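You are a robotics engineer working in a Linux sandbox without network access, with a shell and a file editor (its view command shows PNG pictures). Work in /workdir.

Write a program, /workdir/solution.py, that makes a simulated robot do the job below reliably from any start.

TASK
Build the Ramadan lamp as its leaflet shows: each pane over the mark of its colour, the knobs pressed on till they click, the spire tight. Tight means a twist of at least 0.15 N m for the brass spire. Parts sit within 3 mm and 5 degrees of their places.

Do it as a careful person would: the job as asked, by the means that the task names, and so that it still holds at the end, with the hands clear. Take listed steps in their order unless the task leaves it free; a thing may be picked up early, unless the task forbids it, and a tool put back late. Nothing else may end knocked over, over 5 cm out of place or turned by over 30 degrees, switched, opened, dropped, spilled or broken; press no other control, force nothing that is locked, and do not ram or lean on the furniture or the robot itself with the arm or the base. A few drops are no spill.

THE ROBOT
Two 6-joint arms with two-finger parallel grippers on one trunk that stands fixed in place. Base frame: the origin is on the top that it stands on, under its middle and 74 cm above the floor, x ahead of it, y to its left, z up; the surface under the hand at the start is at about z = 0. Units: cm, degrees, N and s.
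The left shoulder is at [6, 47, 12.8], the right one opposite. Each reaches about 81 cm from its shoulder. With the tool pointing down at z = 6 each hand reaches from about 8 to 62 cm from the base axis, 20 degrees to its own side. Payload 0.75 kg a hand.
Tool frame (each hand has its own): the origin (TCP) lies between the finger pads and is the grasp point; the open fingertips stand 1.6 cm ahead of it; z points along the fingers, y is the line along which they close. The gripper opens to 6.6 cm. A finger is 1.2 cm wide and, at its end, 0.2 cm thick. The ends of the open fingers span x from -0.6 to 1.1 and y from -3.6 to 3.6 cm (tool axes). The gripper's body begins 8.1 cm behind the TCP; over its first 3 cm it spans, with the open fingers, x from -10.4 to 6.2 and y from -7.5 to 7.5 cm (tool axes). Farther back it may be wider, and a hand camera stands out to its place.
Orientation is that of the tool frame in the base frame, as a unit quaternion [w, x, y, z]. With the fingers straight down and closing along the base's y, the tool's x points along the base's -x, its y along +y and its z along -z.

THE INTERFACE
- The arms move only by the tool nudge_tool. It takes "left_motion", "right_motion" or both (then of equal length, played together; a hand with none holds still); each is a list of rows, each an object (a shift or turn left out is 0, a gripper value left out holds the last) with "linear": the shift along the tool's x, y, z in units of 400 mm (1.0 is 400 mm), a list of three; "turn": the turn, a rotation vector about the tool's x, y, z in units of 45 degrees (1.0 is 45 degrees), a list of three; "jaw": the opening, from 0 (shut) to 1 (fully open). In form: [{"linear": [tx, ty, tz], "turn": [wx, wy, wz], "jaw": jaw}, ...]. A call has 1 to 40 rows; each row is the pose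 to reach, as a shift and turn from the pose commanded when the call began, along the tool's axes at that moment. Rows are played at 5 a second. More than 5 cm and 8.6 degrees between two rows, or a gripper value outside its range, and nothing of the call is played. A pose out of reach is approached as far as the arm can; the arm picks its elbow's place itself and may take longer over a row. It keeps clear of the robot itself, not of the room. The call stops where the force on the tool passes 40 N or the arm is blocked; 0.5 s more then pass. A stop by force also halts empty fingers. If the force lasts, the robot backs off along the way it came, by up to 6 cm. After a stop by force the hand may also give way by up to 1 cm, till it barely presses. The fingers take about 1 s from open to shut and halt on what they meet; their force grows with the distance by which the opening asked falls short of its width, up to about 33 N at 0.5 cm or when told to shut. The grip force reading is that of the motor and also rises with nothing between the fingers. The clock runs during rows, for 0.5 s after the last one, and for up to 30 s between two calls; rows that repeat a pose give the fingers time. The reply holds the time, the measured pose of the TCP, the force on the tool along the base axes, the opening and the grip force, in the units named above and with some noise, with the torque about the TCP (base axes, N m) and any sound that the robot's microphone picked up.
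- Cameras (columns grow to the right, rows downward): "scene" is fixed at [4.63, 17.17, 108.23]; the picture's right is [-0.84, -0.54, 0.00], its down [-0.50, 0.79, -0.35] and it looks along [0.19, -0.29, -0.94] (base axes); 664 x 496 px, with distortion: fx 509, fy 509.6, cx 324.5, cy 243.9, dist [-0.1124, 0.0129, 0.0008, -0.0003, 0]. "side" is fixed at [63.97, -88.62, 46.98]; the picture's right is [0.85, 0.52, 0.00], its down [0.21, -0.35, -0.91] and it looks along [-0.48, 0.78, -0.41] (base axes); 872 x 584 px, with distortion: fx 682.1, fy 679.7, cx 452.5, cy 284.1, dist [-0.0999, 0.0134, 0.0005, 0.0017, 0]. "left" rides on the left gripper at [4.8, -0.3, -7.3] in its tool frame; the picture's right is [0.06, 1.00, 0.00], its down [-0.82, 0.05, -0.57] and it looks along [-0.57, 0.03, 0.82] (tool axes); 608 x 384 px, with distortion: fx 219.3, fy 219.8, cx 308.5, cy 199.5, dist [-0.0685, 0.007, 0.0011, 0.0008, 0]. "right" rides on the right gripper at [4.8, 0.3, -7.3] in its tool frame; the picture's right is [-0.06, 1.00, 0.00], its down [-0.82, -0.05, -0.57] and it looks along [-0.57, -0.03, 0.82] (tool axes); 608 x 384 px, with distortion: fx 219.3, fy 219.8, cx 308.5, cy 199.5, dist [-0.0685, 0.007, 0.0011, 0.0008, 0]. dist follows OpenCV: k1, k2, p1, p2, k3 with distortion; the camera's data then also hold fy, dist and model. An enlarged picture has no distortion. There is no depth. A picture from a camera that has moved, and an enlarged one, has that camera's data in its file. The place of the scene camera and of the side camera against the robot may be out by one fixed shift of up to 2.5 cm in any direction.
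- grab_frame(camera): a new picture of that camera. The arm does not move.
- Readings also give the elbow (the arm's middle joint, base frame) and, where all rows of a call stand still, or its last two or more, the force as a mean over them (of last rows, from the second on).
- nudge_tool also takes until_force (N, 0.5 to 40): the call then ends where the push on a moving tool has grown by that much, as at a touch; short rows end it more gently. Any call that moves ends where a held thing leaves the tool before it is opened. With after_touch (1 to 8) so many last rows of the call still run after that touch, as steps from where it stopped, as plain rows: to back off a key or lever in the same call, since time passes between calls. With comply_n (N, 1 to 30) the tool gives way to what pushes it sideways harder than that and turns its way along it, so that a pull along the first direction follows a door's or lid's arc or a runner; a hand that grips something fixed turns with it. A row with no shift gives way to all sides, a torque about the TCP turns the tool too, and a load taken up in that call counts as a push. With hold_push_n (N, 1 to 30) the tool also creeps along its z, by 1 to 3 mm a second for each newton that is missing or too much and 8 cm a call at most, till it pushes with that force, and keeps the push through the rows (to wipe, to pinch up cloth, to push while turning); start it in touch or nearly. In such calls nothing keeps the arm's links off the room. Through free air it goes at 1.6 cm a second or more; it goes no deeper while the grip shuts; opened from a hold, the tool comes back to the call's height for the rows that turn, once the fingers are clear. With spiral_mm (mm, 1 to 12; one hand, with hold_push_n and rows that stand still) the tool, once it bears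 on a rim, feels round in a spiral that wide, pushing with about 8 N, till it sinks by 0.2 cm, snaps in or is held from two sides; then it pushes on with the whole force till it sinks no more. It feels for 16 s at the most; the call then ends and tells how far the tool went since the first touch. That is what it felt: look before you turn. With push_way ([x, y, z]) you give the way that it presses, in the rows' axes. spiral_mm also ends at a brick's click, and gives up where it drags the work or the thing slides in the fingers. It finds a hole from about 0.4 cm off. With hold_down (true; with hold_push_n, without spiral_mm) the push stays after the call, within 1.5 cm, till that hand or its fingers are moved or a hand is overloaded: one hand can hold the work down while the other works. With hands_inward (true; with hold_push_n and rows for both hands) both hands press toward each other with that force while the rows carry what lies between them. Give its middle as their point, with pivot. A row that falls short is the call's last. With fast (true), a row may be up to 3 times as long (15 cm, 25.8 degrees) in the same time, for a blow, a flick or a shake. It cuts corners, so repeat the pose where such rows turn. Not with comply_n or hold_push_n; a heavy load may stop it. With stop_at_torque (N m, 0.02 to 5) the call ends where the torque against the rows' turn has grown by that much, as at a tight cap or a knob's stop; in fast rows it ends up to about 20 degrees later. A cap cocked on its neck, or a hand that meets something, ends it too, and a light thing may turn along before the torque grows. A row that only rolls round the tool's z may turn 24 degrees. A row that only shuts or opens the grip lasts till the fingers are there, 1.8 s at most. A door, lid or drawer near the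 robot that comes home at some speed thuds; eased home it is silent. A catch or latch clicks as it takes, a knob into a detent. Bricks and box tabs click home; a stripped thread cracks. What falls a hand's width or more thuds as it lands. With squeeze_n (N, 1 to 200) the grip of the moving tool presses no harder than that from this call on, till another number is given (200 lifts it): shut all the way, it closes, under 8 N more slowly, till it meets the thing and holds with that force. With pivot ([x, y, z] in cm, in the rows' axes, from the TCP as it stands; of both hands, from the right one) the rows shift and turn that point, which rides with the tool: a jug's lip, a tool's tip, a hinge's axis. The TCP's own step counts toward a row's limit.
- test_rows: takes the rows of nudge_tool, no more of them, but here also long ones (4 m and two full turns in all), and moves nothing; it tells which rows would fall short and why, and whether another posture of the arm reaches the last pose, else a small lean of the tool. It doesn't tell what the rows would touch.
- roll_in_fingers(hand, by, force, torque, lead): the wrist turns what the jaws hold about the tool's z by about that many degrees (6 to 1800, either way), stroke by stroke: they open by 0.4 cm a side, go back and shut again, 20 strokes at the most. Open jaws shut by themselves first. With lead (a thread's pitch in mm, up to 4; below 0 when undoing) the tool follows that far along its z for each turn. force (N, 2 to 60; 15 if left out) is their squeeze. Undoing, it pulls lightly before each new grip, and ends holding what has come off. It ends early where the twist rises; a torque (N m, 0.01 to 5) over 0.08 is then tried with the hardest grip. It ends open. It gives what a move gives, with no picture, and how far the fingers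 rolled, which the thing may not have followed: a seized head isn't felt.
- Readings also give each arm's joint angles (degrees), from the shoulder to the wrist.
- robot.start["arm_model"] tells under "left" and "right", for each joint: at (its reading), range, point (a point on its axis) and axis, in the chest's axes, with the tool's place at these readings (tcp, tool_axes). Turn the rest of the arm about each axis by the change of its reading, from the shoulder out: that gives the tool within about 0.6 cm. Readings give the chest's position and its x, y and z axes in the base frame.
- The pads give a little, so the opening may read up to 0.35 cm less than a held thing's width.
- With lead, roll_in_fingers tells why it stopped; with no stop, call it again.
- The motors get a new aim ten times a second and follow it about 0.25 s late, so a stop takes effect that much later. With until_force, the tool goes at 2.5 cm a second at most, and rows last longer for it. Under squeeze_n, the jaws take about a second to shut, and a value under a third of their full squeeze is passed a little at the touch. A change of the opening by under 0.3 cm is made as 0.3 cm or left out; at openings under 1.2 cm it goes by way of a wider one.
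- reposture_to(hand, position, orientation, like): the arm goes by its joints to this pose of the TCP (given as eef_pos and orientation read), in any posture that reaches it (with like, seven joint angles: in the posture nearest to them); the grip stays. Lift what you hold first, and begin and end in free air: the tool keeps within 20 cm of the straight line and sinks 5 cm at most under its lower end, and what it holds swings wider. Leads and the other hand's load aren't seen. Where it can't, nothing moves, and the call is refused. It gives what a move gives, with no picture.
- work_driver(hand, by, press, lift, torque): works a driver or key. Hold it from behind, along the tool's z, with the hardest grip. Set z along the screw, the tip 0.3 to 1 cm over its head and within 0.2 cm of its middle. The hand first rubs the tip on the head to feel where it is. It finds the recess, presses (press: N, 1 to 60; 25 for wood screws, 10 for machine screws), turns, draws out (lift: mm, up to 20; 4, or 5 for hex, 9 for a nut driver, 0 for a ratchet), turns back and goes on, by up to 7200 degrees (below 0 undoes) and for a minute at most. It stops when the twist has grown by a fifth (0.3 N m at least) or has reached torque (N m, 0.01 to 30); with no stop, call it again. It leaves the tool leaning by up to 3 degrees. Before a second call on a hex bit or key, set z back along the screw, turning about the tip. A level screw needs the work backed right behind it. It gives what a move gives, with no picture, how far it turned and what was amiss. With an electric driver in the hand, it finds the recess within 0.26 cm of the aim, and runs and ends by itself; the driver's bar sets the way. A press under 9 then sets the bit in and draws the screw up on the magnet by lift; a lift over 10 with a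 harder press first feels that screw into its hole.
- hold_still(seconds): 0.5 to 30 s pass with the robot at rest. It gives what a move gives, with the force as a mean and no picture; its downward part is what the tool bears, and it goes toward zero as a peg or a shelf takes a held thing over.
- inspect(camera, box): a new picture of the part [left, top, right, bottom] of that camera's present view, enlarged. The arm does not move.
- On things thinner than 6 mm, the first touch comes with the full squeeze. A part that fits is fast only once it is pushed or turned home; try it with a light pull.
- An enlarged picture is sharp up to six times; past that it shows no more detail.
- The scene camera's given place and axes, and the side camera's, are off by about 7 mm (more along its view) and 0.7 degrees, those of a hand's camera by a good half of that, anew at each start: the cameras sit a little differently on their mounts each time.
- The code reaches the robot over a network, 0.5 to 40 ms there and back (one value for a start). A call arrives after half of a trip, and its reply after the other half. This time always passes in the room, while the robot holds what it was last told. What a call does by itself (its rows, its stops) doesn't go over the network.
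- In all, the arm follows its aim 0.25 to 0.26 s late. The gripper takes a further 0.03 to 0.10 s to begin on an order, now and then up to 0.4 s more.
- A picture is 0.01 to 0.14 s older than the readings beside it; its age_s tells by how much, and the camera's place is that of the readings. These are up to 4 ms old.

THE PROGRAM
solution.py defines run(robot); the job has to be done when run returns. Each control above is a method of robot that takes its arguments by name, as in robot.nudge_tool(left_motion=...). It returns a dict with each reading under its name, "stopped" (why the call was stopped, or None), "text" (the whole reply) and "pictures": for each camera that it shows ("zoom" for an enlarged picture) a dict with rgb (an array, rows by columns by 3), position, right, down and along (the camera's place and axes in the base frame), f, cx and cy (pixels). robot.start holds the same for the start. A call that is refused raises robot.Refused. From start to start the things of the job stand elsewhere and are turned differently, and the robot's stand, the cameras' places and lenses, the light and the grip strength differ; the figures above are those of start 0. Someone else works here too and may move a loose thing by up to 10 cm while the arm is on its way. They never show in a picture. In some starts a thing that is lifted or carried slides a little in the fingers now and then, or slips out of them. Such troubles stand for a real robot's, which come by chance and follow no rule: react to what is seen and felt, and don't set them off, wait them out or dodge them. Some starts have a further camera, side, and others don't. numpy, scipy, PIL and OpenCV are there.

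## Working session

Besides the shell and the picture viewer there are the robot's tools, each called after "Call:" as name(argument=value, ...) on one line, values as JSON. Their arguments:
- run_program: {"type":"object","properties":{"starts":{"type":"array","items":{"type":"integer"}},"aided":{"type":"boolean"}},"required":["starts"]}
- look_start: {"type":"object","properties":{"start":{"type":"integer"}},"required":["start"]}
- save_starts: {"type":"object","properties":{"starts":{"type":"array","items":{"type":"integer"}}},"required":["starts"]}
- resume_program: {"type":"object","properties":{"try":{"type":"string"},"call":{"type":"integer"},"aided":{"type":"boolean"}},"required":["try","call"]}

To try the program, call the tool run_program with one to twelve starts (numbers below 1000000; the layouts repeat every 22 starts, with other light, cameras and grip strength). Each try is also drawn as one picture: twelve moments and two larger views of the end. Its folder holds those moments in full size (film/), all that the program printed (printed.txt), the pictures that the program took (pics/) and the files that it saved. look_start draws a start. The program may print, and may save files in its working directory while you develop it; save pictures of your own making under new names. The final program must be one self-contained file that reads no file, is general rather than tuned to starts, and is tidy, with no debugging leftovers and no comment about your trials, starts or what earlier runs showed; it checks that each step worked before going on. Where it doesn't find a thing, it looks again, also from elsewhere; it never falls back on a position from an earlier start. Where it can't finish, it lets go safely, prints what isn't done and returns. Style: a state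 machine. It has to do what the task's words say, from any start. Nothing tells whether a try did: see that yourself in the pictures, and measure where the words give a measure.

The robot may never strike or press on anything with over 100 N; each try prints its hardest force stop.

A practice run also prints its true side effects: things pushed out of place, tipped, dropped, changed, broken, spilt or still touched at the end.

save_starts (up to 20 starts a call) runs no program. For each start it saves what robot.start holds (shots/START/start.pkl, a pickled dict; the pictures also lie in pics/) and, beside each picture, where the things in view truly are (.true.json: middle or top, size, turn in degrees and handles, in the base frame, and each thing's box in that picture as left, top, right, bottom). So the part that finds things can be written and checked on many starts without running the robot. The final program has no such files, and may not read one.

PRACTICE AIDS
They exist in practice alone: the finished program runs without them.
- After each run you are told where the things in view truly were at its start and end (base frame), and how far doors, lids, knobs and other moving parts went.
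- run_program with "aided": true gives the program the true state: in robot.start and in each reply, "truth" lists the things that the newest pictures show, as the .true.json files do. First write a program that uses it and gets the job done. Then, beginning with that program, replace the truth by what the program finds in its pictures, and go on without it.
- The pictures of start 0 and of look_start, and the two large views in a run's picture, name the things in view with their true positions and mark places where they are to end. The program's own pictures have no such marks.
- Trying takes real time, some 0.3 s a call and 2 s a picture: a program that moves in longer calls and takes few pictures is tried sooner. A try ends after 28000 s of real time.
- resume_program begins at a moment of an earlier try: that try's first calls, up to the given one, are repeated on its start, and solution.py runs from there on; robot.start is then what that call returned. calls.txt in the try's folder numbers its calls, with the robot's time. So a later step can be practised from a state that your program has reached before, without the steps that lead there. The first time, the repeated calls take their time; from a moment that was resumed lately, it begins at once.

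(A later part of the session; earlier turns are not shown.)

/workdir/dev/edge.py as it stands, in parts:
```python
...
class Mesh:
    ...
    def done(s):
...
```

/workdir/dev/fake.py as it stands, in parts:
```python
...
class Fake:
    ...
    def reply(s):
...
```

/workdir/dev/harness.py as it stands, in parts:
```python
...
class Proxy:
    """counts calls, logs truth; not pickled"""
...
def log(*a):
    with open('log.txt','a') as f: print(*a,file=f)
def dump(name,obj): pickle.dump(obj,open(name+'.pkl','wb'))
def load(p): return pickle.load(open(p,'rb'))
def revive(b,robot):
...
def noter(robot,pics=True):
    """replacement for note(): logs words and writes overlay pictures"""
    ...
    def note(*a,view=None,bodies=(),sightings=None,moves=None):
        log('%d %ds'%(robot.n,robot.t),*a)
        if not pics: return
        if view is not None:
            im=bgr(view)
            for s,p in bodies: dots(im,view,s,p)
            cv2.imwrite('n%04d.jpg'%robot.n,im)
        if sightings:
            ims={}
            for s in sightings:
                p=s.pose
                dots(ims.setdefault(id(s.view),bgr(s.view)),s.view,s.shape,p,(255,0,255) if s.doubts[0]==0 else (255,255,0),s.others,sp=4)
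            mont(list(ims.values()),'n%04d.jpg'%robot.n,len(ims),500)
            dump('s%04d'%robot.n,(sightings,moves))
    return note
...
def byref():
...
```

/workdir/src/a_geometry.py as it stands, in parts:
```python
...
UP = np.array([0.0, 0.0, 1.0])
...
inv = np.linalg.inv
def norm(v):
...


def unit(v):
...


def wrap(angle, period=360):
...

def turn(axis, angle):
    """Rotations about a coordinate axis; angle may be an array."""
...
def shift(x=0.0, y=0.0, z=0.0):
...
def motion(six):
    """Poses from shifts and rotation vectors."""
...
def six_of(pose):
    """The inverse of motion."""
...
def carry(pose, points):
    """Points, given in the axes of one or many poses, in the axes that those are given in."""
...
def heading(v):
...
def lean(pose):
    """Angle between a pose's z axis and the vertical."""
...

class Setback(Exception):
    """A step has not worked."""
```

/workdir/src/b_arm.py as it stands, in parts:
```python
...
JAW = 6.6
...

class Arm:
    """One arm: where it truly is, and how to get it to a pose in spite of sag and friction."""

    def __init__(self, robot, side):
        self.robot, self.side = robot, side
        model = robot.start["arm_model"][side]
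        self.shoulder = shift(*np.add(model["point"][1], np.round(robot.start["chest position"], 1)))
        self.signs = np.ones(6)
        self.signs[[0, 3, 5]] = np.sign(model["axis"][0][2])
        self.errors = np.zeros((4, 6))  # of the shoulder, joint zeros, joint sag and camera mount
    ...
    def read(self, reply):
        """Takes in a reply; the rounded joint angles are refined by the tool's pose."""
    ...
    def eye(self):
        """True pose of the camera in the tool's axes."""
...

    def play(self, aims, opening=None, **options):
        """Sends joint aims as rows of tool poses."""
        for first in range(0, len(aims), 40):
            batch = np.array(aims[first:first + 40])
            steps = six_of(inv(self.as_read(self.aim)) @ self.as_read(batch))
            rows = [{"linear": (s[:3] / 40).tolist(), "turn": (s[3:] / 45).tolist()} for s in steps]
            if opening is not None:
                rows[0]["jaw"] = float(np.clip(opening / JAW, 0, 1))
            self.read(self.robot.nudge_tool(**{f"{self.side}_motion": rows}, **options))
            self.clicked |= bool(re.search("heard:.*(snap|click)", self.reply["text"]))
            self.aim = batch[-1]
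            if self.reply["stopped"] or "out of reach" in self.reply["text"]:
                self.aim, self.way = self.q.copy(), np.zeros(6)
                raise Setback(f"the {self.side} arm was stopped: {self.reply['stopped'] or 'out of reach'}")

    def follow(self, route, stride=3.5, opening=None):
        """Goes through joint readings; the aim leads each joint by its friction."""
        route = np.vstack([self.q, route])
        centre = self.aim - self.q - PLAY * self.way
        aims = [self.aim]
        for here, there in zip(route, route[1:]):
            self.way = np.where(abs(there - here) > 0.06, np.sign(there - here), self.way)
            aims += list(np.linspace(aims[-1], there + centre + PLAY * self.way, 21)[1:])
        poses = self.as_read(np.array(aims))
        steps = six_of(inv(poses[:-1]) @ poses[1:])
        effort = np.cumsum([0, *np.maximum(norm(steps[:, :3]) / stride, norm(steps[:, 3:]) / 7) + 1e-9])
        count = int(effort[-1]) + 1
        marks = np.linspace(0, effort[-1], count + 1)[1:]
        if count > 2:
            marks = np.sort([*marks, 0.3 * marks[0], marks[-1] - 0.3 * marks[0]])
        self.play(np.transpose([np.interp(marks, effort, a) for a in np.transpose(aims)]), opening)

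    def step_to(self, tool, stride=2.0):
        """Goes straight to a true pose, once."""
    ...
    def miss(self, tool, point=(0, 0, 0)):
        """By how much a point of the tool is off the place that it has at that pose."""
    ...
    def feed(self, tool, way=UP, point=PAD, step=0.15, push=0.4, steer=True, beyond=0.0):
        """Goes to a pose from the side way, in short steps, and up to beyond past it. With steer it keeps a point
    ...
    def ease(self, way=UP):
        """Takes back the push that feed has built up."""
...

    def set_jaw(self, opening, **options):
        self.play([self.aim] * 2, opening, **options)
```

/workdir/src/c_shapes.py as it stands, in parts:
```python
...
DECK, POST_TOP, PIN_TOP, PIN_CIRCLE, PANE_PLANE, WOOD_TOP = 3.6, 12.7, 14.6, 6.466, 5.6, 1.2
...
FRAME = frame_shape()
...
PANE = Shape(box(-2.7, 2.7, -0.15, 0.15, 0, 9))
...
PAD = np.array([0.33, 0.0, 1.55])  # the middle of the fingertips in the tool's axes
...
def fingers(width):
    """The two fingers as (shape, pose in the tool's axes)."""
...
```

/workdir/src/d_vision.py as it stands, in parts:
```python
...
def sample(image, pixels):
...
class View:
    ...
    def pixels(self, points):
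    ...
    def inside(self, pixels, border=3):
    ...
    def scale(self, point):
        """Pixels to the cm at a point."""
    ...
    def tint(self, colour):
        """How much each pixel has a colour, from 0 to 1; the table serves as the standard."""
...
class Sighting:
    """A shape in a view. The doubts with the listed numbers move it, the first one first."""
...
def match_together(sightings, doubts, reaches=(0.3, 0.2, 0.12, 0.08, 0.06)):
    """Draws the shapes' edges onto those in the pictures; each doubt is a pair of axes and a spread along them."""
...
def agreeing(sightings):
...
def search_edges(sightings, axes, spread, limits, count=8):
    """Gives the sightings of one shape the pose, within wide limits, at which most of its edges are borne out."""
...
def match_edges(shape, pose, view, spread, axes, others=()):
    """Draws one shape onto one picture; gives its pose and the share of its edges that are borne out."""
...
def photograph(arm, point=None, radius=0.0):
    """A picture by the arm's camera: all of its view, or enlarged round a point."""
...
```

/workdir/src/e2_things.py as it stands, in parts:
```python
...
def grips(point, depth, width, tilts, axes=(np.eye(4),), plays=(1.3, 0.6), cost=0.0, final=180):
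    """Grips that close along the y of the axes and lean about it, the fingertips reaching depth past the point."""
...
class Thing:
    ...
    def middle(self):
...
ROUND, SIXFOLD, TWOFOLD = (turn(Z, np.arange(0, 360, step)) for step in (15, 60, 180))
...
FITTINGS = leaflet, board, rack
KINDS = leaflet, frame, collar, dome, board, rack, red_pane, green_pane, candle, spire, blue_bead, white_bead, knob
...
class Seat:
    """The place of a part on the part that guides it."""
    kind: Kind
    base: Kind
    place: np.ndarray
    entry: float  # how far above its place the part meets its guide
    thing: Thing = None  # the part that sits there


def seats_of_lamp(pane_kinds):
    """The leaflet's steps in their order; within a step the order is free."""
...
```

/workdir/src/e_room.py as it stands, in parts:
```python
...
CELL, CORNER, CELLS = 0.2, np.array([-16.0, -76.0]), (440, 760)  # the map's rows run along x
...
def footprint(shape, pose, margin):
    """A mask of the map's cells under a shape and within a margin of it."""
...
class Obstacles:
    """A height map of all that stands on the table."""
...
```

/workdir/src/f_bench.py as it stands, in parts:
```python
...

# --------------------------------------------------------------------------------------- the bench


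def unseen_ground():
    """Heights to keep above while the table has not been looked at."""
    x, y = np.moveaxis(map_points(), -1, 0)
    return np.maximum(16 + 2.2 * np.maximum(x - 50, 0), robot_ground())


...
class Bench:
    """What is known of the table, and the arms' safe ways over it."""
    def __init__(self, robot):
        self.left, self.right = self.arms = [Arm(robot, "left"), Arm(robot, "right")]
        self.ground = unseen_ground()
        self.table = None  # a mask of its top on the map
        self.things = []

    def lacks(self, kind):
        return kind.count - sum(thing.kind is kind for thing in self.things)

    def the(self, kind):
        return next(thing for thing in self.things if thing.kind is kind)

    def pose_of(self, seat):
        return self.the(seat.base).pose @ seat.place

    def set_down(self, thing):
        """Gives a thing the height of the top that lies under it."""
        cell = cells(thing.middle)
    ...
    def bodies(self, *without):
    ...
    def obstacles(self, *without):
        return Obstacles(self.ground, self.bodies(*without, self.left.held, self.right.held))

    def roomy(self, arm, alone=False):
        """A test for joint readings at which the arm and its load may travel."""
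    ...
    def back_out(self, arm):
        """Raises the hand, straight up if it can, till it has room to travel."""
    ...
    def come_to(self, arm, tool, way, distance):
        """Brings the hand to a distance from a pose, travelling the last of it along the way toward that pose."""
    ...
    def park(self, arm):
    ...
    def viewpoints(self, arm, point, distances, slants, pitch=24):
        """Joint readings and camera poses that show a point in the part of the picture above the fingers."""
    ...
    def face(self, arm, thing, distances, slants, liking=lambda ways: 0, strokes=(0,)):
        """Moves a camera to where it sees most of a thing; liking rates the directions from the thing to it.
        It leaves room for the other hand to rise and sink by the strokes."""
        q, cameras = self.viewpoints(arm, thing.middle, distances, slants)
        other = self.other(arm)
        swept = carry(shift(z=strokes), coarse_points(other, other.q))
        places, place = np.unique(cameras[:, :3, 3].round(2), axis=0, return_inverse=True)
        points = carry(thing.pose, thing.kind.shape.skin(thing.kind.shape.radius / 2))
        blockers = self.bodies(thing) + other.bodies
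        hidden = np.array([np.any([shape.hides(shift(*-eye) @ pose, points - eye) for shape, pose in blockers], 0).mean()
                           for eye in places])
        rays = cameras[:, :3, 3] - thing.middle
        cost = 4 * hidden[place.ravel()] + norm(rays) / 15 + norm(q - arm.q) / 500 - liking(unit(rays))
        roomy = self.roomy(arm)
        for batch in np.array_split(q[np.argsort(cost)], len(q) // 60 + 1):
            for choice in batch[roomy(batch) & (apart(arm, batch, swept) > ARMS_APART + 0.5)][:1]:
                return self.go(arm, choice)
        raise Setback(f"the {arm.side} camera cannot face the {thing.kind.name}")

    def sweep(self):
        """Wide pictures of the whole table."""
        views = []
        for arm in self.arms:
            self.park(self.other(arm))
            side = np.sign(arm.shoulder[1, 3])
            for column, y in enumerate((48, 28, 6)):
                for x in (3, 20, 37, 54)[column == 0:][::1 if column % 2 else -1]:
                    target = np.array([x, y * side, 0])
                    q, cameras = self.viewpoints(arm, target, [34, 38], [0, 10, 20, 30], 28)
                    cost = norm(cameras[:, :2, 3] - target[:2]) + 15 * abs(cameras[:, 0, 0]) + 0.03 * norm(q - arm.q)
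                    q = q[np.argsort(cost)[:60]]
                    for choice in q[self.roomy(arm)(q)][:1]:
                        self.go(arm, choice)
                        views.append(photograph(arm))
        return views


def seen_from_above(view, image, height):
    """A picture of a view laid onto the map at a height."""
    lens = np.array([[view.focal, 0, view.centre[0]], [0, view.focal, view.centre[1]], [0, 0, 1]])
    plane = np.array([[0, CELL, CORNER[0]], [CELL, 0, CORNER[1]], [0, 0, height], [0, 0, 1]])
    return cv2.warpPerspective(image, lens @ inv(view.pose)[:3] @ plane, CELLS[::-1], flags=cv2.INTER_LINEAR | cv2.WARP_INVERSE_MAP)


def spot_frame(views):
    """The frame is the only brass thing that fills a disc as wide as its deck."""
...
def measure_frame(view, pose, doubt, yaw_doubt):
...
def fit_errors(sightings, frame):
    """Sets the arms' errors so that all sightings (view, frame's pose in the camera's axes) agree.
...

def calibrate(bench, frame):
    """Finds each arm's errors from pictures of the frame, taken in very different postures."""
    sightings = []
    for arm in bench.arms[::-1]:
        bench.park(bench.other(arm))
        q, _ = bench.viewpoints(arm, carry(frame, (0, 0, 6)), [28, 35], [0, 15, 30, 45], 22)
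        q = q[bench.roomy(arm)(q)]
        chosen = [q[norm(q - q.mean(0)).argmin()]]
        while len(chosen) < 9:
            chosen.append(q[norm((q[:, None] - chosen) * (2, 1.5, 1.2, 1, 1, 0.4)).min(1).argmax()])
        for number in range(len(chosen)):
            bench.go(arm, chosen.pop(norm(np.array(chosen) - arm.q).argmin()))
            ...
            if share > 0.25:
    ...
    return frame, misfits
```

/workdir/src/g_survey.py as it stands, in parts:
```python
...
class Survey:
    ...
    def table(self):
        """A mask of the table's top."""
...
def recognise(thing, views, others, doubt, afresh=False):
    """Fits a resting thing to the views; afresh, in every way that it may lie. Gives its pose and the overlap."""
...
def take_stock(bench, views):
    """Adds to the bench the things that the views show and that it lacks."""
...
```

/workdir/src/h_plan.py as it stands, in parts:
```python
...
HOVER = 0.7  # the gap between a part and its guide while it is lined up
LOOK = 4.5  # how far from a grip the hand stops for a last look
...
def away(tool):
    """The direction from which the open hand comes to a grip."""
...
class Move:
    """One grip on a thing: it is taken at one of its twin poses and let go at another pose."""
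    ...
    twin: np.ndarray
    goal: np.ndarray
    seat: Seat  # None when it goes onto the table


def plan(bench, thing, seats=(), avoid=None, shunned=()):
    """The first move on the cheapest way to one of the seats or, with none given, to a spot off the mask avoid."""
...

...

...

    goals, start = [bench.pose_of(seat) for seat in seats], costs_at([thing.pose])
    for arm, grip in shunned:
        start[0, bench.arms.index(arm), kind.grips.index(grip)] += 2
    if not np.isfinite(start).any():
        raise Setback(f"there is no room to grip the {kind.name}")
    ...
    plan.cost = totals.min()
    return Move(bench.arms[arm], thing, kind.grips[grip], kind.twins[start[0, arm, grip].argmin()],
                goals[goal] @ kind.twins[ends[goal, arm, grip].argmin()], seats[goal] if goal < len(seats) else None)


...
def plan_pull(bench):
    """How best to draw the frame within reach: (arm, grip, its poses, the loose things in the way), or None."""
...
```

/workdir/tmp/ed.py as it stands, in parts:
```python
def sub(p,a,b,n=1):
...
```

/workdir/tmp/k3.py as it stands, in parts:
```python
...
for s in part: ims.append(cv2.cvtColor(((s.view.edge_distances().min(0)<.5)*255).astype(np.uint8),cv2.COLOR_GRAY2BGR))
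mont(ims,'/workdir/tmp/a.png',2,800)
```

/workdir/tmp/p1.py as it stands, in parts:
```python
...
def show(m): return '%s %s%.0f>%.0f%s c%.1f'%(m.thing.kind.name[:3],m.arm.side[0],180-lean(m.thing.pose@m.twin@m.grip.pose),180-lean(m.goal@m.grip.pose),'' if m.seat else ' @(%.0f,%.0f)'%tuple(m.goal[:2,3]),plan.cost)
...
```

```bash
cd /workdir; python - <<'E'
import sys; sys.path.insert(0,'/workdir/tmp')
from ed import sub
# --- arm
sub('src/b_arm.py','''class Arm:
''','''class Dropped(Setback):
    """The held part has left the fingers."""


class Arm:
''')
sub('src/b_arm.py','''                raise Setback(f"the {self.side} arm was stopped: {self.reply['stopped'] or 'out of reach'}")''',
'''                cause = self.reply["stopped"] or "out of reach"
                raise (Dropped if "left the tool" in cause else Setback)(f"the {self.side} arm was stopped: {cause}")''')
sub('src/b_arm.py','''    def set_jaw(self, opening, **options):
        self.play([self.aim] * 2, opening, **options)''','''    def set_jaw(self, opening):
        if abs(opening - self.width) > 0.1:
            self.play([self.aim] * 2, opening)

    def roll(self, **options):
        """Turns what is between the fingers, stroke by stroke; gives the robot's report."""
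        before = self.q
        self.read(self.robot.roll_in_fingers(hand=self.side, **options))
        self.aim, self.way = self.aim + self.q - before, np.zeros(6)
        return self.reply["text"]''')
sub('src/b_arm.py','def play(self, aims, opening=None, **options):','def play(self, aims, opening=None):')
sub('src/b_arm.py','": rows}, **options))','": rows}))')
sub('src/b_arm.py','def follow(self, route, stride=3.5, opening=None):','def follow(self, route, stride=3.5):')
sub('src/b_arm.py','for a in np.transpose(aims)]), opening)','for a in np.transpose(aims)]))')
# --- things
sub('src/e2_things.py','''    thing: Thing = None  # the part that sits there
''','''    thing: Thing = None  # the part that sits there
    done: bool = False
''')
# --- bench
sub('src/f_bench.py','''        self.things = []

''','''        self.things = []
        self.haze = np.zeros(CELLS, np.float32)  # heights that a lost thing may reach
        self.setbacks = 0  # since the last part was fitted

    def whims(self, shape):
        """Random costs, so that a choice that has failed is not made again and again."""
        return np.random.default_rng().random(shape) * min(0.6 * self.setbacks, 3)

    def forget(self, thing):
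        self.things.remove(thing)
        self.haze[footprint(*thing.body, 10)] = thing.kind.shape.corners[:, 2].max() + WOOD_TOP

''')
sub('src/f_bench.py','return Obstacles(self.ground, self.bodies(','return Obstacles(np.maximum(self.ground, self.haze), self.bodies(')
sub('src/f_bench.py','''        cost = 4 * hidden[place.ravel()] + norm(rays)''','''        cost = (4 * hidden + self.whims(len(places)) / 3)[place.ravel()] + norm(rays)''')
s=open('/workdir/src/f_bench.py').read()
a=s.index('    def sweep(self):'); b=s.index('def seen_from_above')
s=s[:a]+'''    def take_over(self, arm, opening=JAW):
        """Makes an empty hand ready for work, with the other one out of its way."""
        self.back_out(arm)
        self.park(self.other(arm))
        arm.set_jaw(opening)

    def sweep(self, places=WHOLE_TABLE):
        """Wide pictures of these places on the table."""
        views = []
        for place in places:
            arm = self.left if place[1] > 0 else self.right
            arm = self.other(arm) if arm.held else arm
            self.take_over(arm)
            q, cameras = self.viewpoints(arm, (*place, 0), [34, 38], [0, 10, 20, 30], 28)
            cost = norm(cameras[:, :2, 3] - place) + 15 * abs(cameras[:, 0, 0]) + 0.03 * norm(q - arm.q)
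            q = q[np.argsort(cost + 4 * self.whims(len(q)))[:150]]
            for choice in q[self.roomy(arm)(q)][:1]:
                self.go(arm, choice)
                views.append(photograph(arm))
        return views


'''+s[b:]
s=s.replace('''def unseen_ground():''','''WHOLE_TABLE = [(x, y * side) for side in (1, -1) for y, row in ((48, (54, 37, 20)), (28, (3, 20, 37, 54)), (6, (54, 37, 20, 3)))
               for x in row]


def unseen_ground():''').replace("-- the bench\n\n\n","-- the bench\n\n")
a=s.index('def calibrate(')
s=s[:a]+'''def calibrate(bench, pose):
    """Finds each arm's errors from pictures of the frame, taken in very different postures.

    Gives the frame's pose and the views.
    """
    sightings = []
    for arm in bench.arms[::-1]:
        bench.take_over(arm)
        q, _ = bench.viewpoints(arm, carry(pose, (0, 0, 6)), [28, 35], [0, 15, 30, 45], 22)
        q = q[bench.roomy(arm)(q)]
        chosen, seen = [q[norm(q - q.mean(0)).argmin()]], 0
        while len(chosen) < 9:
            chosen.append(q[(norm((q[:, None] - chosen) * (2, 1.5, 1.2, 1, 1, 0.4)).min(1) + 10 * bench.whims(len(q))).argmax()])
        while chosen:
            bench.go(arm, chosen.pop(norm(np.array(chosen) - arm.q).argmin()))
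            view = photograph(arm, carry(pose, (0, 0, 6)), 12 if seen < 2 else 10)
            found, share = measure_frame(view, pose, *((1.5, 4) if seen < 3 else (0.5, 1.5)))
            note("cal", arm.side, round(share, 2))
            if share > 0.5:
                sightings.append((view, inv(view.pose) @ found))
                pose, misfits = fit_errors(sightings, pose)
                seen += 1
        if seen < 7 or misfits.max() > 0.1:
            raise Setback("the pictures of the frame do not agree")
    note("calibrated", six_of(pose), misfits)
    return pose, [view for view, _ in sightings]


def read_marks(views, pose):
    """How red the mark on each side of the frame is, from -1 for green to 1."""
    redness = []
    for side in pose @ SIXFOLD:
        points, total, weight = carry(side, [(x, 6.76, 3.11) for x in np.linspace(-1.5, 1.5, 7)]), 0, 30
        for view in views:
            size = unit(view.pose[:3, 3] - points[3]) @ side[:3, 1] * view.scale(points[3])
            shown = view.inside(view.pixels(points)) & ~view.hidden(points, view.blockers)
            if size > 3.5 and shown.any():
                total += size * sample((view.tint("red") - view.tint("green")).astype(np.float32), view.pixels(points[shown])).sum()
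                weight += size * shown.sum()
        redness.append(total / weight)
    return np.array(redness)
'''
open('/workdir/src/f_bench.py','w').write(s)
sub('src/a_geometry.py','''class Setback(Exception):''','''def note(*words, **more):
    for listener in LISTENERS:
        listener(*words, **more)


LISTENERS = []


class Setback(Exception):''')
# --- plan
sub('src/h_plan.py','''    goal: np.ndarray
    seat: Seat  # None when it goes onto the table
''','''    goal: np.ndarray  # in the axes of the seat, if there is one
    seat: Seat
    origin: np.ndarray
''')
sub('src/h_plan.py','def plan(bench, thing, seats=(), avoid=None, shunned=()):','def plan(bench, thing, seats=(), avoid=None):')
sub('src/h_plan.py','''    for arm, grip in shunned:
        start[0, bench.arms.index(arm), kind.grips.index(grip)] += 2
''','''    start += bench.whims(start.shape[:3] + (1,))
''')
sub('src/h_plan.py','''    return Move(bench.arms[arm], thing, kind.grips[grip], kind.twins[start[0, arm, grip].argmin()],
                goals[goal] @ kind.twins[ends[goal, arm, grip].argmin()], seats[goal] if goal < len(seats) else None)''',
'''    first, last = kind.twins[start[0, arm, grip].argmin()], kind.twins[ends[goal, arm, grip].argmin()]
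    goal, seat = (last, seats[goal]) if goal < len(seats) else (goals[goal] @ last, None)
    return Move(bench.arms[arm], thing, kind.grips[grip], first, goal, seat, thing.pose @ first)''')
E
cat > src/i_skills.py <<'E'
from h_plan import *

# ------------------------------------------------------------------------------- handling the parts

RESTING = np.array([0.15, 0.15, 0.03, 1.0, 1.0, 3.0])  # doubts in cm and degrees: about a thing that rests,
IN_FINGERS = np.array([0.3, 0.08, 0.3, 0.8, 4.0, 1.0])  # about a thing in the fingers, along the tool's axes,
ARM_DOUBT = np.array([0.12, 0.12, 0.12, 0.25, 0.25, 0.3])  # and about where a calibrated arm is
SLIDE = [1.5, 0.2, 1.5, 0, 30, 0]  # how far a part is looked for that may have slid in the fingers


class Lost(Setback):
    """A thing is not where it was believed to be."""

    def __init__(self, thing):
        super().__init__(f"the {thing.kind.name} is not where it was")
        self.thing = thing


def locate(bench, arm, thing, doubt, afresh=False):
    """Measures a resting thing with the arm's camera from where that is; gives how far its pose has changed."""
    shape, before = thing.kind.shape, thing.pose
    view = photograph(arm, thing.middle, shape.radius + 1.5 + doubt)
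    others = bench.bodies(thing)
    pose, fits = recognise(thing, [view], others, doubt, afresh)
    pose, share = match_edges(shape, pose, view, RESTING, shift(*carry(pose, shape.middle)), others)
    note("locate", thing.kind.name, round(fits, 2), round(share, 2), carry(pose, shape.middle), round(lean(pose)), view=view, bodies=[(shape, pose)])
    if fits < (0.3 if shape is PANE else 0.55):
        raise Lost(thing)
    thing.pose = pose
    bench.set_down(thing)
    return norm(thing.middle - carry(before, shape.middle))


def examine(bench, thing):
    """A close look at a thing from above, to see where and how it lies."""
    arm = min(bench.arms, key=lambda arm: norm(arm.shoulder[:3, 3] - thing.middle))
    bench.take_over(arm)
    bench.face(arm, thing, thing.kind.shape.radius + np.array([14, 18, 24]), [0, 12, 25, 40], lambda ways: 4 * ways[:, 2])
    locate(bench, arm, thing, 0.8, afresh=thing.kind.shape.radius < 3)


def sight(bench, arms, thing, seat, axes, doubt, limits):
    """Measures a part and the lamp at its seat together, with the arms' cameras and in the first arm's reckoning.

    Gives the poses of the part and of the seat, and the share of the part's edges that the pictures bear out.
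    """
    shape, base, hands = thing.kind.shape, bench.the(seat.base), bench.left.bodies + bench.right.bodies
    focus = (carry(bench.pose_of(seat), (0, 0, seat.entry)) + 2 * thing.middle) / 3
    of_part, of_base = [], []
    for arm, apart in zip(arms, ((), (2,))):
        close = photograph(arm, *((thing.middle, shape.radius + 1) if shape.radius > 3 else (focus, 3.4)))
        wide = photograph(arm, (base.middle + focus) / 2, base.kind.shape.radius + 1)
        of_part.append(Sighting(close, shape, thing.pose, bench.bodies(thing) + hands, (0, *apart)))
        of_base += [Sighting(view, *base.body, bench.bodies(base) + hands, (1, *apart)) for view in (close, wide)]
    doubts = [(axes, doubt), (shift(*focus), 1.5 * ARM_DOUBT), (shift(*focus), ARM_DOUBT)]
    search_edges(of_base, base.pose, 1.5 * ARM_DOUBT, [1.5, 1.5, 0, 0, 0, 12], 2)
    match_together(of_base, doubts, (0.2, *FINE))
    of_part[-1].pose = of_base[-1].pose @ inv(of_base[0].pose) @ thing.pose
    search_edges(of_part, axes, doubt, limits)
    match_together(of_part + of_base, doubts, FINE)
    note("sight", thing.kind.name, six_of(inv(axes) @ of_part[0].pose @ inv(thing.pose) @ axes), "base", carry(of_base[0].pose @ inv(base.pose), focus) - focus,
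         carry(of_base[-1].pose @ inv(of_base[0].pose), focus) - focus, " ".join("%.2f/%d" % (s.agreeing, s.points) for s in of_part + of_base), sightings=of_part + of_base)
    if agreeing(of_base) < 0.45 and sum(sighting.points for sighting in of_base) > 100:
        raise Lost(base)
    return of_part[0].pose, of_base[0].pose @ seat.place, agreeing(of_part)


def watch(bench, arm, thing, seat):
    """Brings the other camera to where it sees this arm's part, and the seat, from the side."""
    other, across = bench.other(arm), arm.tool[:3, 1]
    bench.back_out(other)
    other.set_jaw(JAW)
    bench.face(other, thing, thing.kind.shape.radius + np.array([15, 20, 26, 33]), [50, 65, 80],
               lambda ways: np.minimum(abs(ways @ across), 0.8) - ways[:, 2], np.linspace(-seat.entry - HOVER, 3, 4))


def grasp(bench, move):
    """Shuts the fingers on a part that lies on the table or sits on its seat."""
    arm, thing, grip = move.arm, move.thing, move.grip
    bench.take_over(arm, grip.opening)
    thing.pose = thing.pose @ move.twin
    way = away(thing.pose @ grip.pose)
    bench.come_to(arm, thing.pose @ grip.pose, way, LOOK)
    if move.seat and move.seat.thing is thing:
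        thing.pose = sight(bench, [arm], thing, move.seat, thing.pose, RESTING, [0.3, 0.3, 0, 0, 0, 0])[0]
    elif locate(bench, arm, thing, 0.4) > 0.8:
        raise Setback(f"the {thing.kind.name} has shifted")
    tool = thing.pose @ grip.pose
    reach = 0.8 + min(carry(thing.pose, thing.kind.shape.corners)[:, 2].max() - carry(tool, PAD)[2], 2.2)
    arm.step_to(shift(*way * (reach + 0.6)) @ tool, 1.2)
    left = arm.feed(tool, way, step=0.3, push=0.6)
    arm.ease(way)
    note("at grip", round(left, 2), arm.miss(tool, PAD), arm.force)
    if left > 0.3:
        raise Setback(f"the fingers do not get down beside the {thing.kind.name}")
    off = six_of(inv(arm.tool) @ tool)
    arm.set_jaw(0)
    note("width", arm.width)
    if not -0.45 < arm.width - grip.width < 0.25 or arm.width < 0.08:
        arm.set_jaw(grip.opening)
        raise Setback(f"the fingers have not got the {thing.kind.name}")
    arm.held, arm.grip = thing, motion(off * (1, 0, 1, 0, 1, 0)) @ inv(grip.pose)


def lift(bench, arm):
    arm.step_to(shift(z=1.5) @ arm.tool, 0.6)
    bench.back_out(arm)


def let_go(bench, arm, opening):
    arm.ease()
    thing, arm.held = arm.held, None
    thing.pose = arm.tool @ arm.grip
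    arm.set_jaw(opening)
    arm.step_to(shift(z=1.2) @ arm.tool, 0.6)


def put_down(bench, move):
    arm = move.arm
    tool = move.goal @ inv(arm.grip)
    bench.park(bench.other(arm))
    bench.come_to(arm, tool, UP, 1.5)
    left = arm.feed(tool, step=0.2, push=0.4, beyond=1.2)
    note("put", round(left, 2), arm.force)
    let_go(bench, arm, move.grip.opening)
    move.thing.pose = shift(*(move.thing.pose - move.goal)[:2, 3]) @ move.goal
    bench.back_out(arm)


def line_up(bench, move, arms):
    """Measures the held part against its seat; gives the pose of the tool at which it sits there."""
    arm, thing = move.arm, move.thing
    thing.pose = arm.tool @ arm.grip
    pose, place, seen = sight(bench, arms, thing, move.seat, arm.tool @ shift(*PAD - (0, 0, 0.6)), IN_FINGERS, SLIDE)
    if len(arms) > 1:
        if seen < 0.55:
            raise Setback(f"the {thing.kind.name} is not to be made out in the fingers")
        arm.grip = inv(arm.tool) @ pose
    return place @ move.goal @ inv(arm.grip)


def insert(bench, move):
    """Lines the held part up over its seat and feeds it in; gives the pose of the tool at which it is home."""
    arm, thing, seat = move.arm, move.thing, move.seat
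    arms, hover = [arm, bench.other(arm)], shift(z=seat.entry + HOVER)
    goal = bench.pose_of(seat) @ move.goal
    bench.come_to(arm, goal @ inv(arm.grip), UP, max(seat.entry + 2, PIN_TOP + 1.5 - goal[2, 3]))
    arm.step_to(hover @ line_up(bench, move, [arm]), 1.0)
    thing.pose = arm.tool @ arm.grip
    watch(bench, arm, thing, seat)
    for _ in range(4):
        tool, foot = line_up(bench, move, arms), arm.grip[:3, 3]
        arm.step_to(hover @ tool, 0.6)
        arm.feed(shift(z=seat.entry + 0.1) @ tool, point=foot, push=0.75)
        note("over", arm.miss(tool, foot), arm.force)
        if thing.kind is spire:
            return tool
        left = arm.feed(shift(z=max(seat.entry - 0.6, 0)) @ tool, point=foot, steer=False, push=0.75)
        note("in", round(left, 2), round(arm.lead, 2), arm.miss(tool, foot), arm.force)
        if left < 0.25:
            left = arm.feed(tool, point=foot, step=0.4, steer=False, push=0.6, beyond=0.4)
            note("home", round(left, 2), round(arm.lead, 2), arm.miss(tool, foot), arm.force)
            if left < 0.45:
                return tool
        arm.ease()
        arm.step_to(hover @ tool, 0.6)
    raise Setback(f"the {thing.kind.name} does not go in")


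def press(arm):
    """Presses the held knob down; gives whether it has clicked."""
    floor = arm.tool[2, 3] - 0.6
    for _ in range(16):
        if arm.clicked or arm.force[2] > 33 or arm.tool[2, 3] < floor:
            break
        before = arm.tool[2, 3]
        arm.step_to(shift(z=-0.2) @ arm.tool, 1.0)
        arm.lead += arm.tool[2, 3] - before + 0.2
        note("press", round(arm.tool[2, 3] - floor, 2), arm.force)
    return arm.clicked


def screw(arm):
    """Turns the held spire down its thread; gives whether it is tight."""
    left = arm.feed(shift(z=-0.2) @ arm.tool, step=0.1, steer=False, push=0.3, beyond=0.5)
    note("on rod", round(left, 2), arm.lead, arm.force, arm.tool[:3, 3])
    for _ in range(4):
        report = arm.roll(by=1080, force=15, torque=0.25, lead=1.0)
        note("rolled", arm.tool[:3, 3], arm.force, arm.width, arm.q)
    return True


def is_seated(bench, arm, seat):
    """Whether both cameras show the part on its seat."""
    thing = seat.thing
    pose, place, seen = sight(bench, [arm, bench.other(arm)], thing, seat, thing.pose, RESTING * (1, 1, 5, 1, 1, 1), [0.3, 0.3, 0.8, 0, 0, 0])
    off = inv(place) @ pose
    note("seated", off[:3, 3], round(lean(off), 1), round(seen, 2))
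    return seen > 0.5 and norm(off[:3, 3]) < 0.3 and lean(off) < 5


def pull_frame(bench, arm, grip, poses):
    """Slides the frame along the table by one post."""
    lamp = bench.the(frame)
    bench.take_over(arm, 3.0)
    bench.come_to(arm, poses[0] @ grip, UP, 6)
    view = photograph(arm, lamp.middle, 10)
    found, share = match_edges(FRAME, lamp.pose, view, 1.5 * ARM_DOUBT, lamp.pose)
    note("before pull", round(share, 2))
    if share < 0.5:
        raise Lost(lamp)
    arm.step_to(shift(z=3.8) @ poses[0] @ grip, 1.0)
    if arm.feed(poses[0] @ grip, step=0.5, push=0.6) > 0.5:
        raise Setback("the fingers do not get round the post")
    arm.set_jaw(0)
    note("post", arm.width)
    try:
        for pose in [*poses[2::2][:-1], poses[-1]]:
            arm.step_to(pose @ grip, 0.7)
            note("pull", arm.miss(pose @ grip, PAD), arm.force, arm.width)
    finally:
        pose = arm.tool @ inv(grip)
        lamp.pose = shift(*pose[:2, 3]) @ turn(Z, heading(pose[:3, 0])) @ inv(poses[0]) @ lamp.pose
        arm.set_jaw(3.6)
    bench.back_out(arm)
E
cat > src/j_machine.py <<'E'
from i_skills import *

# ------------------------------------------------------------------------------- the state machine

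PATIENCE = 16  # setbacks in a row before the job is given up


class Builder:
    """Each state is a method that does one step and gives the next state."""

    def __init__(self, robot):
        self.bench = Bench(robot)
        self.steps = []  # the leaflet's steps, each a list of seats
        self.marks = None  # how red each side's mark is
        self.pulls = 0
        self.task = None  # the part to fetch, its seats and a mask of the ground to keep off
        self.move = None
        self.trouble = None
        self.last_seen = None  # the place of the thing that was lost last

    @property
    def seats(self):
        return sum(self.steps, [])

    def run(self, state, refusal):
        while state:
            note("state", state.__name__, machine=self)
            try:
                state = state()
            except (Setback, refusal) as trouble:
                note("SETBACK", trouble)
                self.trouble = trouble
                self.bench.setbacks += 1
                state = self.recover if self.bench.setbacks <= PATIENCE else self.finish

    def take_bearings(self):
        bench = self.bench
        views = bench.sweep()
        pose, close = calibrate(bench, spot_frame(views))
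        for view in views + close:
            view.place()
        self.marks = read_marks(views + close, pose)
        reddest = np.sort(self.marks)
        if reddest[3] - reddest[2] < 0.3:
            raise Setback("the marks cannot be read")
        bench.things = [Thing(frame, pose)]
        take_stock(bench, views)
        self.steps = seats_of_lamp([red_pane if mark >= reddest[3] else green_pane for mark in self.marks])
        bench.setbacks = 0
        note("stock", self.marks, [(kind.name, bench.lacks(kind)) for kind in KINDS if bench.lacks(kind)])
        return self.choose

    def choose(self):
        """Decides what comes next."""
        bench, seated = self.bench, [seat.thing for seat in self.seats]
        pull = self.pulls < 3 and not any(seated) and plan_pull(bench)
        if pull:
            *self.move, in_the_way = pull
            if not in_the_way:
                return self.pull
            self.task = in_the_way[0], [], np.any([footprint(FRAME, pose, 3) for pose in self.move[2][::2]], 0)
            return self.fetch
        seats = next(filter(None, ([seat for seat in step if not seat.done] for step in self.steps)), None)
        if not seats:
            return self.finish
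        for seat in seats:
            if seat.thing:
                self.task = seat.thing, [seat], None
                return self.regrip
        loose = [thing for thing in bench.things if thing not in seated and any(seat.kind is thing.kind for seat in seats)]
        if not loose:
            return self.search
        thing = min(loose, key=lambda thing: thing.setbacks)
        self.task = thing, [seat for seat in seats if seat.kind is thing.kind], None
        return self.fetch

    def pull(self):
        self.pulls += 1
        self.task = None
        pull_frame(self.bench, *self.move)
        return self.find_lamp

    def find_lamp(self):
        """Measures the frame anew, first where it should be, then round that place."""
        bench, lamp = self.bench, self.bench.the(frame)
        arm = min(bench.arms, key=lambda arm: (arm.held is not None, norm(arm.tool[:3, 3] - lamp.middle)))
        bench.take_over(arm)
        bench.face(arm, lamp, [28, 34], [15, 30])
        views, hidden = [photograph(arm, lamp.middle, 13)], [seat.thing.body for seat in self.seats if seat.thing]
        sightings = [Sighting(views[0], *lamp.body, hidden)]
        search_edges(sightings, lamp.pose, ARM_DOUBT * 2, [2, 2, 0, 0, 0, 15], 3)
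        pose = sightings[0].pose
        note("lamp", six_of(pose), round(agreeing(sightings), 2), sightings=sightings)
        if agreeing(sightings) < 0.6:
            bench.haze[footprint(*lamp.body, 10)] = max(thing.middle[2] + thing.kind.shape.radius for thing in bench.things)
            views += bench.sweep(places_round(lamp.middle, 10))
            poses = spot_frame(views) @ SIXFOLD
            turned = abs(wrap(heading(poses[:, :3, 0]) - heading(lamp.pose[:3, 0])))
            pose = poses[np.argmax([read_marks(views, pose) @ self.marks for pose in poses] - turned / 200)]
            bench.haze[:] = 0
        change = shift(*pose[:2, 3]) @ turn(Z, heading(pose[:3, 0])) @ inv(lamp.pose)
        for thing in [lamp] + [seat.thing for seat in self.seats if seat.thing]:
            thing.pose = change @ thing.pose
        return self.deliver if bench.other(arm).held else self.choose

    def search(self):
        """Looks for what is missing: round the place where it was last, or else all over the table."""
        bench, near = self.bench, self.last_seen is not None
        views = bench.sweep(places_round(self.last_seen, 9) if near else WHOLE_TABLE)
        if not near:
            seated = [seat.thing for seat in self.seats]
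            bench.things = [thing for thing in bench.things if thing in seated or thing.kind in (frame, *FITTINGS)]
        take_stock(bench, views)
        self.last_seen = None
        missing = [kind.name for kind in KINDS if kind not in FITTINGS and bench.lacks(kind)]
        note("searched", near, missing)
        if missing and near:
            return self.search
        bench.haze[:] = 0
        if missing:
            raise Setback(f"the {missing[0]} is not to be found")
        return self.choose

    def fetch(self):
        examine(self.bench, self.task[0])
        self.move = plan(self.bench, *self.task)
        note("move", self.move.arm.side, round(180 - lean(self.move.origin @ self.move.grip.pose)), round(180 - lean((self.bench.pose_of(self.move.seat) if self.move.seat else np.eye(4)) @ self.move.goal @ self.move.grip.pose)), "seat" if self.move.seat else self.move.goal[:3, 3])
        grasp(self.bench, self.move)
        lift(self.bench, self.move.arm)
        return self.deliver

    def deliver(self):
        move = self.move
        if not move.seat:
            put_down(self.bench, move)
            return self.choose
        move.arm.clicked = False
        insert(self.bench, move)
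        return self.fasten

    def regrip(self):
        """Takes hold of a part that is on its seat but not yet fast."""
        self.move = plan(self.bench, *self.task)
        self.move.arm.clicked = False
        grasp(self.bench, self.move)
        return self.fasten

    def fasten(self):
        """Presses a knob home or screws the spire tight, and lets the part go."""
        bench, move = self.bench, self.move
        seat = move.seat
        seat.thing = move.thing
        seat.done = press(move.arm) if seat.kind is knob else screw(move.arm) if seat.kind is spire else True
        let_go(bench, move.arm, move.grip.opening)
        seat.thing.pose = bench.pose_of(seat)
        bench.back_out(move.arm)
        return self.check

    def check(self):
        bench, seat = self.bench, self.move.seat
        if not is_seated(bench, self.move.arm, seat):
            note("NOT SEATED")
        if not seat.done:
            raise Setback(f"the {seat.kind.name} is not fast")
        bench.setbacks = 0
        return self.choose

    def recover(self):
        """Finds out where a setback has left things."""
        bench, lost = self.bench, getattr(self.trouble, "thing", None)
        if not self.steps:
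            return self.take_bearings
        for arm in bench.arms:
            arm.ease()
            if arm.held and (isinstance(self.trouble, Dropped) or arm.width < 0.08):
                lost, arm.held = arm.held, None
                lost.pose = arm.tool @ arm.grip
        if self.task:
            self.task[0].setbacks += 1
        if lost and (lost.kind is frame or lost in [seat.thing for seat in self.seats]):
            return self.find_lamp
        if lost:
            bench.forget(lost)
            self.last_seen = lost.middle
            return self.search
        if any(arm.held for arm in bench.arms):
            if self.move.seat and self.move.thing.setbacks % 3 == 0:
                self.move = replace(self.move, goal=self.move.origin, seat=None)
            return self.deliver
        return self.choose

    def finish(self):
        """Puts down what is still held, takes the hands away and tells what is not done."""
        bench = self.bench
        for arm in sorted(bench.arms, key=lambda arm: arm.held is None):
            for _ in range(3):
                try:
                    if arm.held:
                        put_down(bench, replace(self.move, goal=self.move.origin, seat=None))
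                    bench.park(arm)
                    break
                except (Setback, arm.robot.Refused) as trouble:
                    self.trouble = trouble
        left = [seat.kind.name for seat in self.seats if not seat.done]
        if left or not self.steps:
            print(f"Not done: {', '.join(left) or 'everything'} ({self.trouble}).")
        else:
            print("The lamp is built.")


def run(robot):
    builder = Builder(robot)
    builder.run(builder.take_bearings, robot.Refused)
E
python - <<'E'
import sys; sys.path.insert(0,'/workdir/tmp')
from ed import sub
sub('src/f_bench.py','''def unseen_ground():''','''def places_round(point, radius):
    return point[:2] + radius * np.array([(0, 0), (1, 0), (0.3, 1), (-0.8, 0.6), (-0.8, -0.6), (0.3, -1)])


def unseen_ground():''')
E
cat > dev/drive.py <<'E'
"""dev runner: logs, checkpoints (cN.pkl = (machine, state name)), resume"""
from harness import *
import harness,a_geometry,j_machine
from j_machine import *
def go(robot,resume=None,stop=None,prepare=None,pics=True):
    byref(); robot=Proxy(robot); show=noter(robot,pics)
    def listen(*a,machine=None,**k):
        show(*a,**k)
        if machine is not None:
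            if a[1] in('choose','deliver','fasten','recover','search','find_lamp'):
                t=machine.trouble; machine.trouble=None; dump('c%d'%robot.n,(machine,a[1],type(t).__name__,str(t),getattr(t,'thing',None))); machine.trouble=t
            if stop and stop(machine,a[1]): raise StopIteration
    a_geometry.LISTENERS.append(listen)
    if resume:
        robot.n=int(re.search(r'c(\d+)\.pkl',resume).group(1)); C=load('/workdir/runs/'+resume)
        if prepare: m,state=prepare(C)
        else:
            m,state=C[:2]
            m.trouble=Lost(C[4]) if C[2]=='Lost' else Dropped(C[3]) if C[2]=='Dropped' else Setback(C[3])
        revive(m.bench,robot)
    else: m,state=Builder(robot),'take_bearings'
    try: m.run(getattr(m,state),robot.Refused)
    except StopIteration: pass
    log('END cpu %.0f'%time.process_time(),'MB',__import__('resource').getrusage(0).ru_maxrss//1024)
E
python - <<'E'
import sys; sys.path.insert(0,'/workdir/tmp')
from ed import sub
sub('dev/harness.py',"""def dump(name,obj): pickle.dump(obj,open(name+'.pkl','wb'))
def load(p): return pickle.load(open(p,'rb'))""","""import gzip
def dump(name,obj):
    with gzip.open(name+'.pkl','wb',1) as f: pickle.dump(obj,f)
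def load(p): return pickle.load(gzip.open(p) if open(p,'rb').read(2)==b'\\x1f\\x8b' else open(p,'rb'))""")
sub('dev/harness.py',"dump('s%04d'%robot.n,(sightings,moves))","if pics>1: dump('s%04d'%robot.n,(sightings,moves))")
E
cat > solution.py <<'E'
import sys; sys.path.insert(0,'/workdir/dev')
from drive import *
def prepare(C):
    b,steps,_=C; m=Builder.__new__(Builder); m.__dict__.update(bench=b,steps=steps,marks=np.array([-1,1]*3),pulls=1,task=None,move=None,trouble=None,last_seen=None)
    b.haze=np.zeros(CELLS,np.float32); b.setbacks=0
    for a in b.arms: a.clicked=False
    for s in m.seats: s.done=s.thing is not None
    return m,'choose'
def run(robot): go(robot,'023_start0/c806.pkl',stop=lambda m,s: m.bench.setbacks>4,prepare=prepare,pics=2)
E
df -h /workdir | tail -1; python -c "
import sys; sys.path.insert(0,'/workdir/dev'); import drive"
```

```text
/dev/vda        252G  2.5G   79G   4% /
```

Call:
resume_program(try="023_start0", call=806)

```text
start 0: the program ran to its end; ended at 1209 s after 277 calls; force stops 0; side effects: none; picture: runs/025_start0/film.png
truly, at the start (base frame, cm): six-sided frame middle [29.8, 0.2, 7.3], turned -79.0 degrees; battery candle middle [42.9, 3.2, 4.3], turned 54.0 degrees; red pane middle [37.0, 36.1, 5.7], turned -6.0 degrees; green pane middle [35.6, 23.6, 5.7], turned -6.0 degrees; red pane middle [36.6, 32.0, 5.7], turned -6.0 degrees; green pane middle [35.2, 19.4, 5.7], turned -6.0 degrees; red pane middle [36.1, 27.8, 5.7], turned -6.0 degrees; green pane middle [34.7, 15.3, 5.7], turned -6.0 degrees; six-sided collar middle [42.2, -23.7, 1.7], turned -95.0 degrees; brass dome middle [38.5, -50.7, 5.9], turned 92.0 degrees; large blue bead middle [23.2, 35.8, 1.1], turned -105.0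 degrees; small white bead middle [18.8, 19.7, 0.8], turned 31.0 degrees; corner knob middle [11.9, -35.8, 0.6], turned 147.0 degrees; corner knob middle [17.6, 4.9, 0.6], turned -168.0 degrees; corner knob middle [10.7, -19.2, 0.6], turned -5.0 degrees; corner knob middle [32.1, -12.6, 0.6], turned -102.0 degrees
truly, at the end (base frame, cm): six-sided frame middle [23.0, 6.2, 7.3], turned -104.0 degrees; battery candle middle [23.0, 6.2, 7.9], turned 25.0 degrees; red pane middle [26.9, 10.1, 8.1], turned -44.0 degrees; green pane middle [21.5, 11.5, 8.1], turned 16.0 degrees; red pane middle [17.6, 7.6, 8.1], turned -104.0 degrees; green pane middle [28.4, 4.8, 8.1], turned -104.0 degrees; red pane middle [24.4, 0.7, 8.1], turned -164.0 degrees; green pane middle [19.0, 2.2, 8.1], turned -44.0 degrees; six-sided collar middle [23.0, 6.2, 13.2], turned -104.0 degrees; brass dome middle [38.5, -50.7, 5.9], turned 92.0 degrees; large blue bead middle [23.2, 35.8, 1.1], turned -105.0 degrees; small white bead middle [18.8, 19.7, 0.8], turned 31.0 degrees; corner knob middle [29.2, 7.9, 15.1], turned -80.0 degrees; corner knob middle [4.1, 13.3, 0.6], turned 151.0 degrees; corner knob middle [10.7, -19.2, 0.6], turned -5.0 degrees; corner knob middle [32.1, -12.6, 0.6], turned -102.0 degrees
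```

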